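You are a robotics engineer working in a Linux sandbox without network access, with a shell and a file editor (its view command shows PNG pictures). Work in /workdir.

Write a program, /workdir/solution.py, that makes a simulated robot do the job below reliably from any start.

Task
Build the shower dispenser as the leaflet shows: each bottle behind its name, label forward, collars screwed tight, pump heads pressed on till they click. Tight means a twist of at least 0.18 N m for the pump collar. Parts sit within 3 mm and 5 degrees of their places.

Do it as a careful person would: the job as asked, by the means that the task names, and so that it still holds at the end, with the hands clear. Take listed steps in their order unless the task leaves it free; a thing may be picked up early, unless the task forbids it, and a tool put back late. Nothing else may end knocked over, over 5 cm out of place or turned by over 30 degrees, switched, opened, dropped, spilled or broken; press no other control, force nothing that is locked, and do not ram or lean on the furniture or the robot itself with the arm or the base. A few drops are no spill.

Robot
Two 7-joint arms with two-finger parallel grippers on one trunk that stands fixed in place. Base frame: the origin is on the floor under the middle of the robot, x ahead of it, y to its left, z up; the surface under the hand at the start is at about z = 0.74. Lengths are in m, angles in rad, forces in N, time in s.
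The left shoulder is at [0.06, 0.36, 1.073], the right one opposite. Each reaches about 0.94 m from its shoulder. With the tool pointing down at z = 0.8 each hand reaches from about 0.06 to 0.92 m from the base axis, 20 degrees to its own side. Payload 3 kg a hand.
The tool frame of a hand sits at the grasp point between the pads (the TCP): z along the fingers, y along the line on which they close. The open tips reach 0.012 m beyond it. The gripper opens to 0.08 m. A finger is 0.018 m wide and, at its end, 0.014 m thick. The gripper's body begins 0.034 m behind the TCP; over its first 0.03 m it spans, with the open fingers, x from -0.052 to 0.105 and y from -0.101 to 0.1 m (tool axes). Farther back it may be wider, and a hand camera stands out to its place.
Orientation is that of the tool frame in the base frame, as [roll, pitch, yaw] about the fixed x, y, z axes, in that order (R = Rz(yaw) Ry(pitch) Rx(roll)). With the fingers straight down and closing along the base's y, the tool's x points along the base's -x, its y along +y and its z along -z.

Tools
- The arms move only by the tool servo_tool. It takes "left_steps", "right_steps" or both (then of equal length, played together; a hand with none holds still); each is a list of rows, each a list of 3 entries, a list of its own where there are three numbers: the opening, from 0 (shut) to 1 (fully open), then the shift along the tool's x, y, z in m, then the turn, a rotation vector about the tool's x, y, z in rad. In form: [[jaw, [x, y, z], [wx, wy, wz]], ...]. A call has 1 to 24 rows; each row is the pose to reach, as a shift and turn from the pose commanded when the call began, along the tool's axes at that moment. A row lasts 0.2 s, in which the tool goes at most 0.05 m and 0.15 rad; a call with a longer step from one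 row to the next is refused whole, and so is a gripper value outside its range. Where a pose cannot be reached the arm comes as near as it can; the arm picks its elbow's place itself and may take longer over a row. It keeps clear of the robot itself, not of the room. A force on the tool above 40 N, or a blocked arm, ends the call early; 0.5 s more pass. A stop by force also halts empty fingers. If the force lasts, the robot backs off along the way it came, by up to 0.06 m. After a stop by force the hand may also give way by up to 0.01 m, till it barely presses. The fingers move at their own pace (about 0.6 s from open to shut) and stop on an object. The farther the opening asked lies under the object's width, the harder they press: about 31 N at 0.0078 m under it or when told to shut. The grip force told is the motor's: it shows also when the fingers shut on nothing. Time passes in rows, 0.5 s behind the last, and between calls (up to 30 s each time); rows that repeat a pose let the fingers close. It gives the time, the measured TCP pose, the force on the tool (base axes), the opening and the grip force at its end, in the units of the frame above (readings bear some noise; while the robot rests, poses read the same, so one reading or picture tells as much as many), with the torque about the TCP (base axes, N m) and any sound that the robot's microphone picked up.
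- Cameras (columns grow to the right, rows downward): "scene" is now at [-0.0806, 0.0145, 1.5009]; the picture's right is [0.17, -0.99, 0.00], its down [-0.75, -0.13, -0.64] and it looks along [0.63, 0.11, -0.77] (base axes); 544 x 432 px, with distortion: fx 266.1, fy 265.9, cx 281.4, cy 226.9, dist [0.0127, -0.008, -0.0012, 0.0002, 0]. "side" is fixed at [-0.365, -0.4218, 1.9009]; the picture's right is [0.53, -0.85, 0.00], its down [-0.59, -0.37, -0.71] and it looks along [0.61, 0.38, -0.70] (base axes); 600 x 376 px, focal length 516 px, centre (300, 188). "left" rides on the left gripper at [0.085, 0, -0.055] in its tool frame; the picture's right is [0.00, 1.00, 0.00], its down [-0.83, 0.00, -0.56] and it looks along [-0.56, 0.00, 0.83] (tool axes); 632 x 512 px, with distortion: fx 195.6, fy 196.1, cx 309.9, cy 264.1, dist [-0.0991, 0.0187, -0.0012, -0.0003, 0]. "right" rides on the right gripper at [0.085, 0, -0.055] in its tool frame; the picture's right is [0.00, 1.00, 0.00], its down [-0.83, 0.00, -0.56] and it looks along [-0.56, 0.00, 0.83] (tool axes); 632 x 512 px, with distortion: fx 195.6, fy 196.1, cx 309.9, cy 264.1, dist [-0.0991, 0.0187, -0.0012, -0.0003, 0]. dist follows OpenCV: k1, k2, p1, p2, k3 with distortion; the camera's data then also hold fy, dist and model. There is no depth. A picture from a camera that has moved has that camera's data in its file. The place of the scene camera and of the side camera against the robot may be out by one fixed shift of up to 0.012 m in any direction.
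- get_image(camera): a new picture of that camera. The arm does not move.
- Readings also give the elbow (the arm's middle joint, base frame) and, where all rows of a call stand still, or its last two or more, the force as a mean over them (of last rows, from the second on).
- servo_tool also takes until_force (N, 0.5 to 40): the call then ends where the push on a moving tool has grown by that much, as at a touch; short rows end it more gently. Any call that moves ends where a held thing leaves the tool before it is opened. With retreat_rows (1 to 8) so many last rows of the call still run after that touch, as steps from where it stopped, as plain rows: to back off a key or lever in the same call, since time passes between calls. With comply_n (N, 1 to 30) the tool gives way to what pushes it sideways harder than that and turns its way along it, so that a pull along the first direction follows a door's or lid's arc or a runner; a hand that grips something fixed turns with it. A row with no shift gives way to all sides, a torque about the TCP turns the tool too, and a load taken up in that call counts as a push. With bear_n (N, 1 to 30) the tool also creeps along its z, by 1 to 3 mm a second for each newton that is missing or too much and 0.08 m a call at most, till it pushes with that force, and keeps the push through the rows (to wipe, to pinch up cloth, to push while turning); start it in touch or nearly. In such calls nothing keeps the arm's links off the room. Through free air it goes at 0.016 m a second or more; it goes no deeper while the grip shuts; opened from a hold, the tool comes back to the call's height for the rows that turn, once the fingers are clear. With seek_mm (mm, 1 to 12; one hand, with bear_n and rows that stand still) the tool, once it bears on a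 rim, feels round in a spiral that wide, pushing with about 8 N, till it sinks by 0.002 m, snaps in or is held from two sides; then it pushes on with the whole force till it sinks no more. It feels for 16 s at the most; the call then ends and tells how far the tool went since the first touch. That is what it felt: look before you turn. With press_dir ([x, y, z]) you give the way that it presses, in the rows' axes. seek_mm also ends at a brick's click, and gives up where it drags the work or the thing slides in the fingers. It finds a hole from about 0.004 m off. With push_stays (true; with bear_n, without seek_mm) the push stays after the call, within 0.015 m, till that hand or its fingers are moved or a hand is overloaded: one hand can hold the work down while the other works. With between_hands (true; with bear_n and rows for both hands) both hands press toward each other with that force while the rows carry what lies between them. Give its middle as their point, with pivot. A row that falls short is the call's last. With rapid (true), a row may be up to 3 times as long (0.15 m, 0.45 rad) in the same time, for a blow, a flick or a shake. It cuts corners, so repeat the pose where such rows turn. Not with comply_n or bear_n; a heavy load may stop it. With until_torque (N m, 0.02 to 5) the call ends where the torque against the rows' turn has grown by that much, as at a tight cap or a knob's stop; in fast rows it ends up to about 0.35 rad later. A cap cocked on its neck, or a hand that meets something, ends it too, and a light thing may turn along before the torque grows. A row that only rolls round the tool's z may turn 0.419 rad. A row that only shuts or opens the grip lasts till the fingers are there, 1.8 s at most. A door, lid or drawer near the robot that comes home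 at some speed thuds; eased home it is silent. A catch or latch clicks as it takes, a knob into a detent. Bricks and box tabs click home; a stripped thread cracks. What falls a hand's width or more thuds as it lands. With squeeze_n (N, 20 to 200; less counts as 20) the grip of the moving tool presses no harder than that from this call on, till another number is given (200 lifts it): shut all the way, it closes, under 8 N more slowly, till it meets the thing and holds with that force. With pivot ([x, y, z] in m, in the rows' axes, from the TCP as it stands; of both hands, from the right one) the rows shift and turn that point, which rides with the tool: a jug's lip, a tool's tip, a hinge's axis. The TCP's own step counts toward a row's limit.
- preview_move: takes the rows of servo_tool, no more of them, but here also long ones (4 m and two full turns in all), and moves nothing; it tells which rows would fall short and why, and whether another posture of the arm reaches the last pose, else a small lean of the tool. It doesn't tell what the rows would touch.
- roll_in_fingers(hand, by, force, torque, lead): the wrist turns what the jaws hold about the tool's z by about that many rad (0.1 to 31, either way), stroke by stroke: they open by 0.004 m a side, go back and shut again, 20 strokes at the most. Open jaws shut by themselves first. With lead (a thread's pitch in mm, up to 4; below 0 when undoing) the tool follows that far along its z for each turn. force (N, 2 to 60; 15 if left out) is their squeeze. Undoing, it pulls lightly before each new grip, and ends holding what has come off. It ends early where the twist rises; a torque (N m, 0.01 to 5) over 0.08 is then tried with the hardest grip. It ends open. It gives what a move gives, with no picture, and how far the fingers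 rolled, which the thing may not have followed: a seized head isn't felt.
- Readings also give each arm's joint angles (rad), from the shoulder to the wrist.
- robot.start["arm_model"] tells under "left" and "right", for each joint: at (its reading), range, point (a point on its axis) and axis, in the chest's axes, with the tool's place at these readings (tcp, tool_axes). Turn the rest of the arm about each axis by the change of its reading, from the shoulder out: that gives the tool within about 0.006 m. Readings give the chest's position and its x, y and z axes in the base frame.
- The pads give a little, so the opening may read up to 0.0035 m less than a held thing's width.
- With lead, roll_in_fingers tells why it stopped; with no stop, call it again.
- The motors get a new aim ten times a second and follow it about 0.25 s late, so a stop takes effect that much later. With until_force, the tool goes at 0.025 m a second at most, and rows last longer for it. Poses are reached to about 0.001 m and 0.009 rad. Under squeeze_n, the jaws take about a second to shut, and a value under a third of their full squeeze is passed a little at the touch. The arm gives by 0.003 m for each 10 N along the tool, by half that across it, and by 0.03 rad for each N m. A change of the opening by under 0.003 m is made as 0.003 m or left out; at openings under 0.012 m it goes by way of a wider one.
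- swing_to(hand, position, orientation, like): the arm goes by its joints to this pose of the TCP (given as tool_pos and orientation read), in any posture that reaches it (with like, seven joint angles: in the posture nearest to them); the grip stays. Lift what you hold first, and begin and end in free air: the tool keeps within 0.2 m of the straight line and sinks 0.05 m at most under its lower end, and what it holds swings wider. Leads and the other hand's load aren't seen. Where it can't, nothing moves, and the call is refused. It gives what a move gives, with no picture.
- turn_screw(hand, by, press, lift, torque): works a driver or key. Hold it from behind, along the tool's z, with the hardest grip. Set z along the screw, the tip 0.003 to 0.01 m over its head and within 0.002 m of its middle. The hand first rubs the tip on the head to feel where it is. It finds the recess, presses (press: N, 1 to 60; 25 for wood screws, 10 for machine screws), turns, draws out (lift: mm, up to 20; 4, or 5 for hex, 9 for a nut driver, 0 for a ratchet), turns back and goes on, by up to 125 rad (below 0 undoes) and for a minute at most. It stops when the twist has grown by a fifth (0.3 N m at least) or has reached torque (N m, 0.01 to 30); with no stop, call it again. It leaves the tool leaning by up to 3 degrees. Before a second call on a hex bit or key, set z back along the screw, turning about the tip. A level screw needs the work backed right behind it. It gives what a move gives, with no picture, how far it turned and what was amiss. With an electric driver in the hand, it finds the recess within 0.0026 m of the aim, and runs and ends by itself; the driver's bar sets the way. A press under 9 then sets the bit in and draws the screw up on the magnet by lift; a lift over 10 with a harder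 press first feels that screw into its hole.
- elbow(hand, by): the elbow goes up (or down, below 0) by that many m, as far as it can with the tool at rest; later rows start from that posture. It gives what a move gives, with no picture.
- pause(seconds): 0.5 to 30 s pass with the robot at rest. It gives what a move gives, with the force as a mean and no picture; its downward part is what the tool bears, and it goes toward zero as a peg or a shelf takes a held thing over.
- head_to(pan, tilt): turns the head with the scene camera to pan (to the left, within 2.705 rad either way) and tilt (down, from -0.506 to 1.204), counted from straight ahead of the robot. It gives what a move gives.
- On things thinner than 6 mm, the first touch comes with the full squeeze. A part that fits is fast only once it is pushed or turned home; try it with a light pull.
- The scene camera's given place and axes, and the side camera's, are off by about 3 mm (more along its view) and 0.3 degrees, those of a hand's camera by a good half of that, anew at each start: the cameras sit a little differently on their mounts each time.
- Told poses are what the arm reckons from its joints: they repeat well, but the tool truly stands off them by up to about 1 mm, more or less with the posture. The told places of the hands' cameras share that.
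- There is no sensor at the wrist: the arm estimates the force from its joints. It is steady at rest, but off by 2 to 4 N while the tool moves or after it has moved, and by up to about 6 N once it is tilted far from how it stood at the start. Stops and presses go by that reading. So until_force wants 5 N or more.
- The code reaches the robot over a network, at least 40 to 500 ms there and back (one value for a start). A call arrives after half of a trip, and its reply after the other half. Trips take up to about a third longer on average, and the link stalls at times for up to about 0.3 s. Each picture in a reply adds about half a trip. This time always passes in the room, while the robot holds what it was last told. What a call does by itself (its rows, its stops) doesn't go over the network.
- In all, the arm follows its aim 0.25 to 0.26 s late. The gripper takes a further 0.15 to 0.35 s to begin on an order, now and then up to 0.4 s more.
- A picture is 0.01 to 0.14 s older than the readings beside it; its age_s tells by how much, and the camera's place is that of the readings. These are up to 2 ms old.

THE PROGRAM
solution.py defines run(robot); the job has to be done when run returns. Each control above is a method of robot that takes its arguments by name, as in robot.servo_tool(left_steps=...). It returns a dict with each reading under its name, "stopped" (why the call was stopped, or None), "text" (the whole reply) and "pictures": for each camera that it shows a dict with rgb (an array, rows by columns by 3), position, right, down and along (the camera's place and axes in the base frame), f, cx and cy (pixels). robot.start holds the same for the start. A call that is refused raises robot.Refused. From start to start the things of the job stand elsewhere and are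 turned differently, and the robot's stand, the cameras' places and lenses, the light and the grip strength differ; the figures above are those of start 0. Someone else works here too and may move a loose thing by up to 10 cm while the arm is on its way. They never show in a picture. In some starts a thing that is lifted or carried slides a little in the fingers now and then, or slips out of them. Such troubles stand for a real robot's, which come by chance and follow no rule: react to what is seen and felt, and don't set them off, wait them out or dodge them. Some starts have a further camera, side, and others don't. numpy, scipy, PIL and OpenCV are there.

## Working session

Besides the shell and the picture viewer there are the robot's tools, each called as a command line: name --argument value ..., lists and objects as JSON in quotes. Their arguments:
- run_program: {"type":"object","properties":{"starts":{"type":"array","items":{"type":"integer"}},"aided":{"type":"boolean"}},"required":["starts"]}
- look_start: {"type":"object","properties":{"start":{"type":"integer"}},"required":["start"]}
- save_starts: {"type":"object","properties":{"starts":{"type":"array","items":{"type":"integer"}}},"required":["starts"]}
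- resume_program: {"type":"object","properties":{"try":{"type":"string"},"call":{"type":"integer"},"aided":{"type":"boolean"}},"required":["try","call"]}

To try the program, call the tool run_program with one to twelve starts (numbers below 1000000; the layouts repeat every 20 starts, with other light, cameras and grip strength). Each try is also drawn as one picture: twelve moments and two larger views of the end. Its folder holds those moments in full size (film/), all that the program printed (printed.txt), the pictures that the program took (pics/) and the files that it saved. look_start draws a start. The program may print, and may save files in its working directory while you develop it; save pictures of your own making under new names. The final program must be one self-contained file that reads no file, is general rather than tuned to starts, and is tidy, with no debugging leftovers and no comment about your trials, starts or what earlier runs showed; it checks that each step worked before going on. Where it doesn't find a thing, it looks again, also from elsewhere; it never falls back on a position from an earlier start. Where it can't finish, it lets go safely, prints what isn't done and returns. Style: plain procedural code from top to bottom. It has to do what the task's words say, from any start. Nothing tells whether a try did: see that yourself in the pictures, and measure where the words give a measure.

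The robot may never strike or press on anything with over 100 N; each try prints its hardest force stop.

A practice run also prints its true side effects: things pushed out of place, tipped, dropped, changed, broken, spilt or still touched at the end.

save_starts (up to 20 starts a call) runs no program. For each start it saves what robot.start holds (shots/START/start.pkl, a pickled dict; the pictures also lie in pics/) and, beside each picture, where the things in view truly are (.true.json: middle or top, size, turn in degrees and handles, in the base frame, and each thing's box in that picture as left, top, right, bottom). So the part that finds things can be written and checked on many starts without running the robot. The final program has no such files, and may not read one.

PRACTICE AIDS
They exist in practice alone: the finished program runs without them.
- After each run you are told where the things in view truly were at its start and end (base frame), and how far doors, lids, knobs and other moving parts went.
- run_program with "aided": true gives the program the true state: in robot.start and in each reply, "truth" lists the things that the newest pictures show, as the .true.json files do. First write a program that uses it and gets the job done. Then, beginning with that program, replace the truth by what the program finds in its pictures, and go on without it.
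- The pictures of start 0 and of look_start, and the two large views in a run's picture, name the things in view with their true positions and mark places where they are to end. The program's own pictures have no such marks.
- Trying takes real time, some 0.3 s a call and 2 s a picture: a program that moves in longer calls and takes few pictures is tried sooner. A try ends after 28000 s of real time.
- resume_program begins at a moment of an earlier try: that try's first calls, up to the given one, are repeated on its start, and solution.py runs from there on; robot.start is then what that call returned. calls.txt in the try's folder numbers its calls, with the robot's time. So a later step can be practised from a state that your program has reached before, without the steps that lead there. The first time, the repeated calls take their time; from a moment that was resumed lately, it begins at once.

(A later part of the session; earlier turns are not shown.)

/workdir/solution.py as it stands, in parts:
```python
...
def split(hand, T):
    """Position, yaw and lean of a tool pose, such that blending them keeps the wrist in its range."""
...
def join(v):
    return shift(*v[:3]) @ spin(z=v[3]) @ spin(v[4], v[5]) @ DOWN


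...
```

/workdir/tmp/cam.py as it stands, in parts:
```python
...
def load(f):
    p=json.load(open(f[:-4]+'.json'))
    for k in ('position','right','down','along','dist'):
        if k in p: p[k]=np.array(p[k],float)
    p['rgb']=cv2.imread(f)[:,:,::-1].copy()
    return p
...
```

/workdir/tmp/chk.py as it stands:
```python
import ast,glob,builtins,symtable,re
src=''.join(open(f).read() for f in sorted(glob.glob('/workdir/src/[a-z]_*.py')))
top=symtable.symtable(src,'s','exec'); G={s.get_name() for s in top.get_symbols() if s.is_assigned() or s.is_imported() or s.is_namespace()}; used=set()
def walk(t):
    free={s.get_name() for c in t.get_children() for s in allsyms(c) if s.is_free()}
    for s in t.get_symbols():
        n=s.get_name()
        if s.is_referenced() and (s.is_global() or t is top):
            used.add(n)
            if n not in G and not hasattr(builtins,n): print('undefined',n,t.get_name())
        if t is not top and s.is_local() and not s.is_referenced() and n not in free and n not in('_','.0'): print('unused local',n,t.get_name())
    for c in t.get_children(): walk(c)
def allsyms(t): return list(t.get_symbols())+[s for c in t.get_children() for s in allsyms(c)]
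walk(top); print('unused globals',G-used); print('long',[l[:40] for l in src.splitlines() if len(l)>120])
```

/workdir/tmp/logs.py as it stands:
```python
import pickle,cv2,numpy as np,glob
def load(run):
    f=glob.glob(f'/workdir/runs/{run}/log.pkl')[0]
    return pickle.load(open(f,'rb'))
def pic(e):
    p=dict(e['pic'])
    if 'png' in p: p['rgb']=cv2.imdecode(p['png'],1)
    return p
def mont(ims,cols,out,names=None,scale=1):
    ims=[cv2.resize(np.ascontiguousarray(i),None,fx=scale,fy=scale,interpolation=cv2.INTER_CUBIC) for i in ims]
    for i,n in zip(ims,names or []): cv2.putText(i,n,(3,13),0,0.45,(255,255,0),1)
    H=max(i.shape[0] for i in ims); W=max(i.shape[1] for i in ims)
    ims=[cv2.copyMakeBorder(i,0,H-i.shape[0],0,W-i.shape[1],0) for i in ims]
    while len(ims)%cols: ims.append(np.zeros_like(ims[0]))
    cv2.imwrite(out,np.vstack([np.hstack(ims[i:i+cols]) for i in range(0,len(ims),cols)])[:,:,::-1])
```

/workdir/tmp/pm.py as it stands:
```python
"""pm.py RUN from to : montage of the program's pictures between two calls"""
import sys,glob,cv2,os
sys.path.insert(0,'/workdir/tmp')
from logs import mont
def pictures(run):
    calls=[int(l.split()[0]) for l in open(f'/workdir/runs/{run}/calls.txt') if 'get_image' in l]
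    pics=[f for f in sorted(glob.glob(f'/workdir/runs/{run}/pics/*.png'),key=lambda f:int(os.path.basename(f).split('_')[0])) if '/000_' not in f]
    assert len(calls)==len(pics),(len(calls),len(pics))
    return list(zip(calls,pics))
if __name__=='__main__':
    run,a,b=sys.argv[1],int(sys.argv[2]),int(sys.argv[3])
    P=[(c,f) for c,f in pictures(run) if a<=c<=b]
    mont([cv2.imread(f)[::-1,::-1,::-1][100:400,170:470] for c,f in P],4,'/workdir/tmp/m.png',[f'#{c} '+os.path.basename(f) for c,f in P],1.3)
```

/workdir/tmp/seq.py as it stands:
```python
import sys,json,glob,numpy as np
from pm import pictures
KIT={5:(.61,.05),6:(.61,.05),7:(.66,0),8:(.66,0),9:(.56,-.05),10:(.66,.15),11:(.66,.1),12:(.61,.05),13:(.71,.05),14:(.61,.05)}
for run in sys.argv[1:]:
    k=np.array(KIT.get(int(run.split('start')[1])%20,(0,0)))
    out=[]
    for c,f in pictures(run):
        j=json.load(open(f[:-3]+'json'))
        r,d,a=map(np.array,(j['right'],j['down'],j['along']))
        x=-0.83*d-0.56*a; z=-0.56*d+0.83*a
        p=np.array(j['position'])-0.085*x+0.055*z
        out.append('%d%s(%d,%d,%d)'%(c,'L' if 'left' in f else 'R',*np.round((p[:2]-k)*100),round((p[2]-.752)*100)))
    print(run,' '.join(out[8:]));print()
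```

```bash
cd /workdir/tmp; cat > seq2.py <<'EOF'
import sys,json,glob,os,numpy as np
from pm import pictures
KIT={5:(.61,.05),6:(.61,.05),7:(.66,0),8:(.66,0),9:(.56,-.05),10:(.66,.15),11:(.66,.1),12:(.61,.05),13:(.71,.05),14:(.61,.05),15:(.66,.05),16:(.71,.1),17:(.61,0),18:(.61,-.05),19:(.61,.15),0:(.56,.1),1:(.61,.15),2:(.76,.05),3:(.71,0),4:(.76,0)}
for run in sorted(map(os.path.basename,glob.glob('/workdir/runs/05[89]_*'))):
    k=np.array(KIT[int(run.split('start')[1])%20]); groups=[]
    for c,f in pictures(run)[8:]:
        j=json.load(open(f[:-3]+'json'))
        r,d,a=map(np.array,(j['right'],j['down'],j['along']))
        p=np.array(j['position'])-0.085*(-0.83*d-0.56*a)+0.055*(-0.56*d+0.83*a)
        x,y=p[:2]-k
        t='c' if abs(x)<0.015 and abs(y)<0.09 else 'o'
        if groups and groups[-1][0]==t: groups[-1][1]+=1
        else: groups.append([t,1,c])
    print(run[-4:],' '.join(f'{t}{n}'+(f'@{c}' if (t=='o' and n!=2) or (t=='c' and n not in(3,4,5)) else '') for t,n,c in groups).replace('o2 ','.'))
EOF
python3 seq2.py; cmp /workdir/solution.py /workdir/runs/059_start1064/solution.py && echo same
```

```text
1045 o4@28 c3 .c3 .c3 .c3 .c3 .c3 .c3 .c5 .c5 .c5 o3@417 c1@428 .c4 .c4 .c4
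1046 .c3 .c3 .c3 .c3 .c3 .c3 .c3 o1@185 c1@190 .c5 .c5 .c5 .c4 .c4 .c4
1047 o4@29 c3 .c3 .c3 .c3 .c3 .c3 .c3 .c5 .c5 .c5 .c4 .c4 .c4
1048 .c3 .c3 .c3 .c3 .c3 .c3 .c3 .c5 .c6@261 .c5 .c4 .c4 .c4
1049 o3@29 c3 .c3 .c3 .c3 .c3 .c3 .c3 .c5 .c5 .c5 .c4 .c4 .c4
1050 .c3 .c3 .c3 .c3 .c3 .c3 .c3 .c5 o6@255 c5 .c5 .c4 .c4 .c4
1051 o3@29 c3 .c3 .c3 .c3 .c3 .c4 .c3 .c5 .c7@273 .c5 .c4 .c4 o3@488 c1@499 .c4
1052 .c3 .c3 .c3 .c3 .c3 .c3 .c3 .c5 .c5 .c5 .c4 .c4 .c4
1053 .c3 .c3 .c3 .c3 .c3 .c3 .c3 .c5 .c5 .c5 .c4 .c4 .c4
1054 .c3 .c3 .c3 .c3 .c3 .c3 .c3 .c5 .c5 .c5 .c4 .c4 .c4
1055 .c3 .c3 .c3 .c5 .c3 .c3 .c3 .c5 .c5 .c5 .c4 .c4 o3@481 c1@492 .c5
1056 o3@28 c3 .c3 .c3 .c3 .c3 .c3 .c3 .c9@197 .c5 .c9@371 .c4 .c4 .c4
1057 .c3 .c3 .c3 .c3 .c3 .c3 .c3 .c5 .c5 .c5 .c4 .c4 .c4
1058 .c3 .c3 .c3 .c3 .c3 .c3 .c3 .c5 .c5 .c5 .c4 .c4 .c4
1059 o3@29 c2@41 o1@55 c1@60 .c5 .c5 o1@120 c1@125 .c3 .c3 .c3 .c3 .c3 .c5 .c5 .c5 .c4 .c4 .c4
1060 .c3 .c3 .c3 .c3 .c3 .c3 .c3 .c5 .c5 .c5 o3@396 c1@407 .c4 .c4 .c4
1061 .c3 .c3 .c3 .c3 .c3 .c3 .c3 .c5 .c5 .c5 .c4 .c4 .c4
1062 .c3 .c3 .c3 .c3 .c3 .c3 .c3 .c5 .c5 .c5 .c4 .c4 .c4
1063 .c3 .c3 o4@71 c1@88 o3@91 c3 .c3 .c3 .c3 .c3 .c5 .c5 .c5 .c4 .c4 .c4
1064 .c3 .c3 .c3 .c3 .c3 .c3 .c4 .c5 .c5 .c5 .c4 .c4 .c4
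same
```

```bash
cd /workdir/tmp; cat > pm2.py <<'EOF'
import sys,cv2
from pm import pictures
from logs import mont
P=[]
for spec in sys.argv[2:]:
    run,a,b=spec.split(':')
    P+=[(run[-4:],c,f) for c,f in pictures(run) if int(a)<=c<=int(b)]
mont([cv2.imread(f)[::-1,::-1,::-1][100:400,170:470] for r,c,f in P],7,sys.argv[1],[f'{r} #{c}' for r,c,f in P],0.75)
EOF
python3 pm2.py m1.png 059_start1059:29:126; python3 pm2.py m2.png 059_start1063:71:106 059_start1055:90:125 059_start1055:495:529
```

```text
(no output)
```

View /workdir/tmp/m1.png

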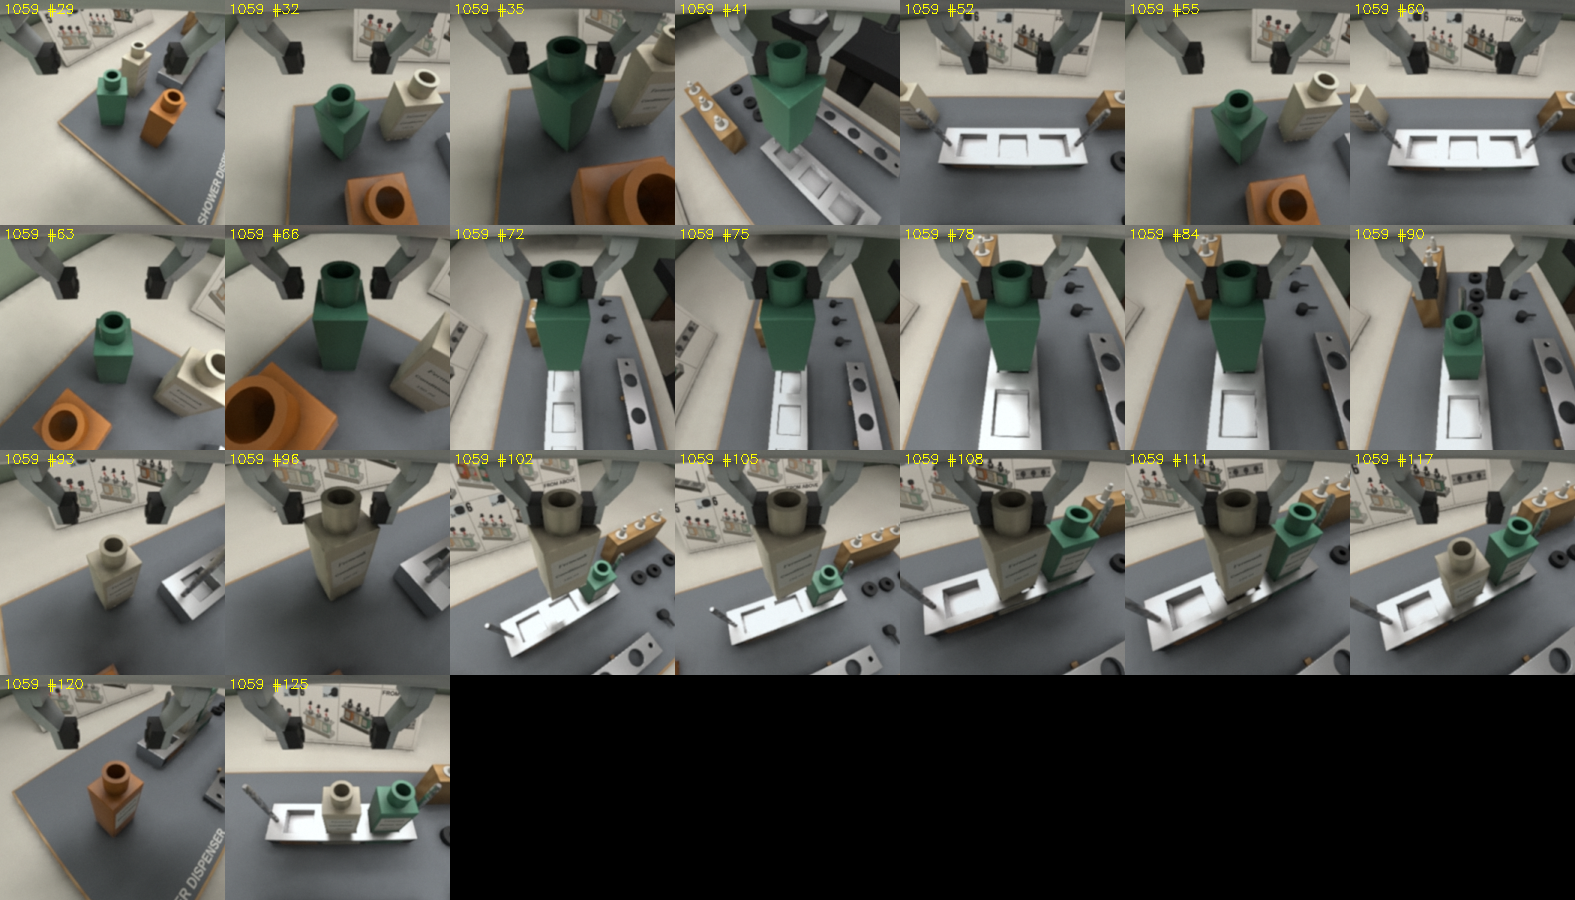

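View /workdir/tmp/m2.png

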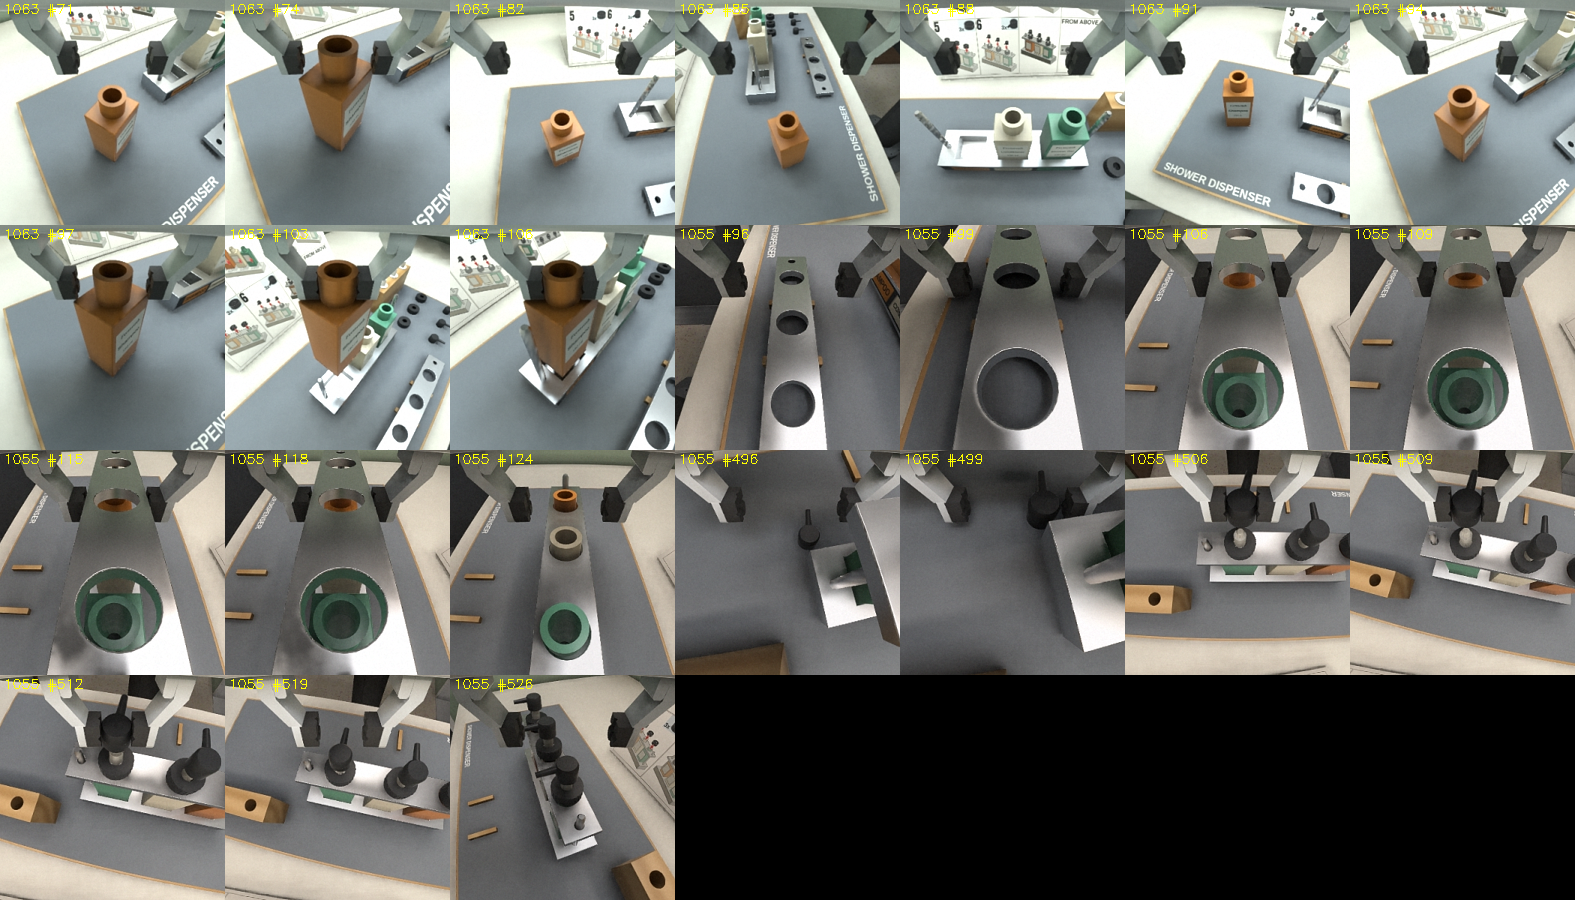

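```bash
cd /workdir/tmp; sed -i 's/14:(.61,.05)}/14:(.61,.05),16:(.71,.1),0:(.56,.1),3:(.71,0)}/' seq.py
python3 seq.py 059_start1060 | tr ' ' '\n' | awk -F'[LR]' '$1>=396 && $1<=416' | tr '\n' ' '; echo
python3 seq.py 059_start1056 | tr ' ' '\n' | awk -F'[LR]' '($1>=197 && $1<=240)||($1>=371 && $1<=412)' | tr '\n' ' '; echo
python3 seq.py 058_start1048 | tr ' ' '\n' | awk -F'[LR]' '$1>=261 && $1<=285' | tr '\n' ' '; echo
sed -n 73,82p ../runs/059_start1063/calls.txt | tr '\n' ';'; echo
cd ..; grep -nE "open\(|pickle|truth|print\(|import |DEV|TODO|trial|earlier run" solution.py; python3 tmp/chk.py | grep -v "unused local"; cmp solution.py runs/059_start1064/solution.py && echo "solution.py is the file that was run"
```

```text
396R(-11,-18,6) 401R(-11,-18,20) 404R(-11,-18,20) 407R(0,0,20) 411R(-5,-18,6) 414R(-5,-19,1) 
197R(0,7,18) 200R(0,7,17) 206R(0,7,17) 212R(0,7,17) 218R(0,7,17) 224R(0,7,17) 230R(0,7,18) 237L(0,7,17) 371R(0,-7,18) 374R(0,-7,17) 380R(0,-7,17) 386R(0,-7,17) 392R(0,-7,17) 398R(0,-7,17) 404R(0,-7,18) 409R(0,-7,17) 
261R(0,0,18) 264R(0,0,17) 270R(0,0,17) 276R(0,0,19) 280R(0,0,17) 
73 135.0 s pause;74 135.2 s get_image;75 137.1 s servo_tool;76 138.5 s servo_tool;77 140.2 s pause;78 141.4 s servo_tool;79 142.3 s servo_tool;80 144.2 s servo_tool;81 145.6 s pause;82 145.8 s get_image;
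11:from functools import lru_cache
12:from itertools import islice, product
13:from types import SimpleNamespace
15:import cv2
16:import numpy as np
17:from numpy.linalg import inv, norm
18:from scipy.spatial.transform import Rotation
1919:        print(f'Stopped: {error}. Not done: {", ".join(undone)}.')
1923:        print(f'The hand is not clear of the work: {error}.')
1925:        print('The dispenser is built.')
unused globals {'run'}
long []
solution.py is the file that was run
```

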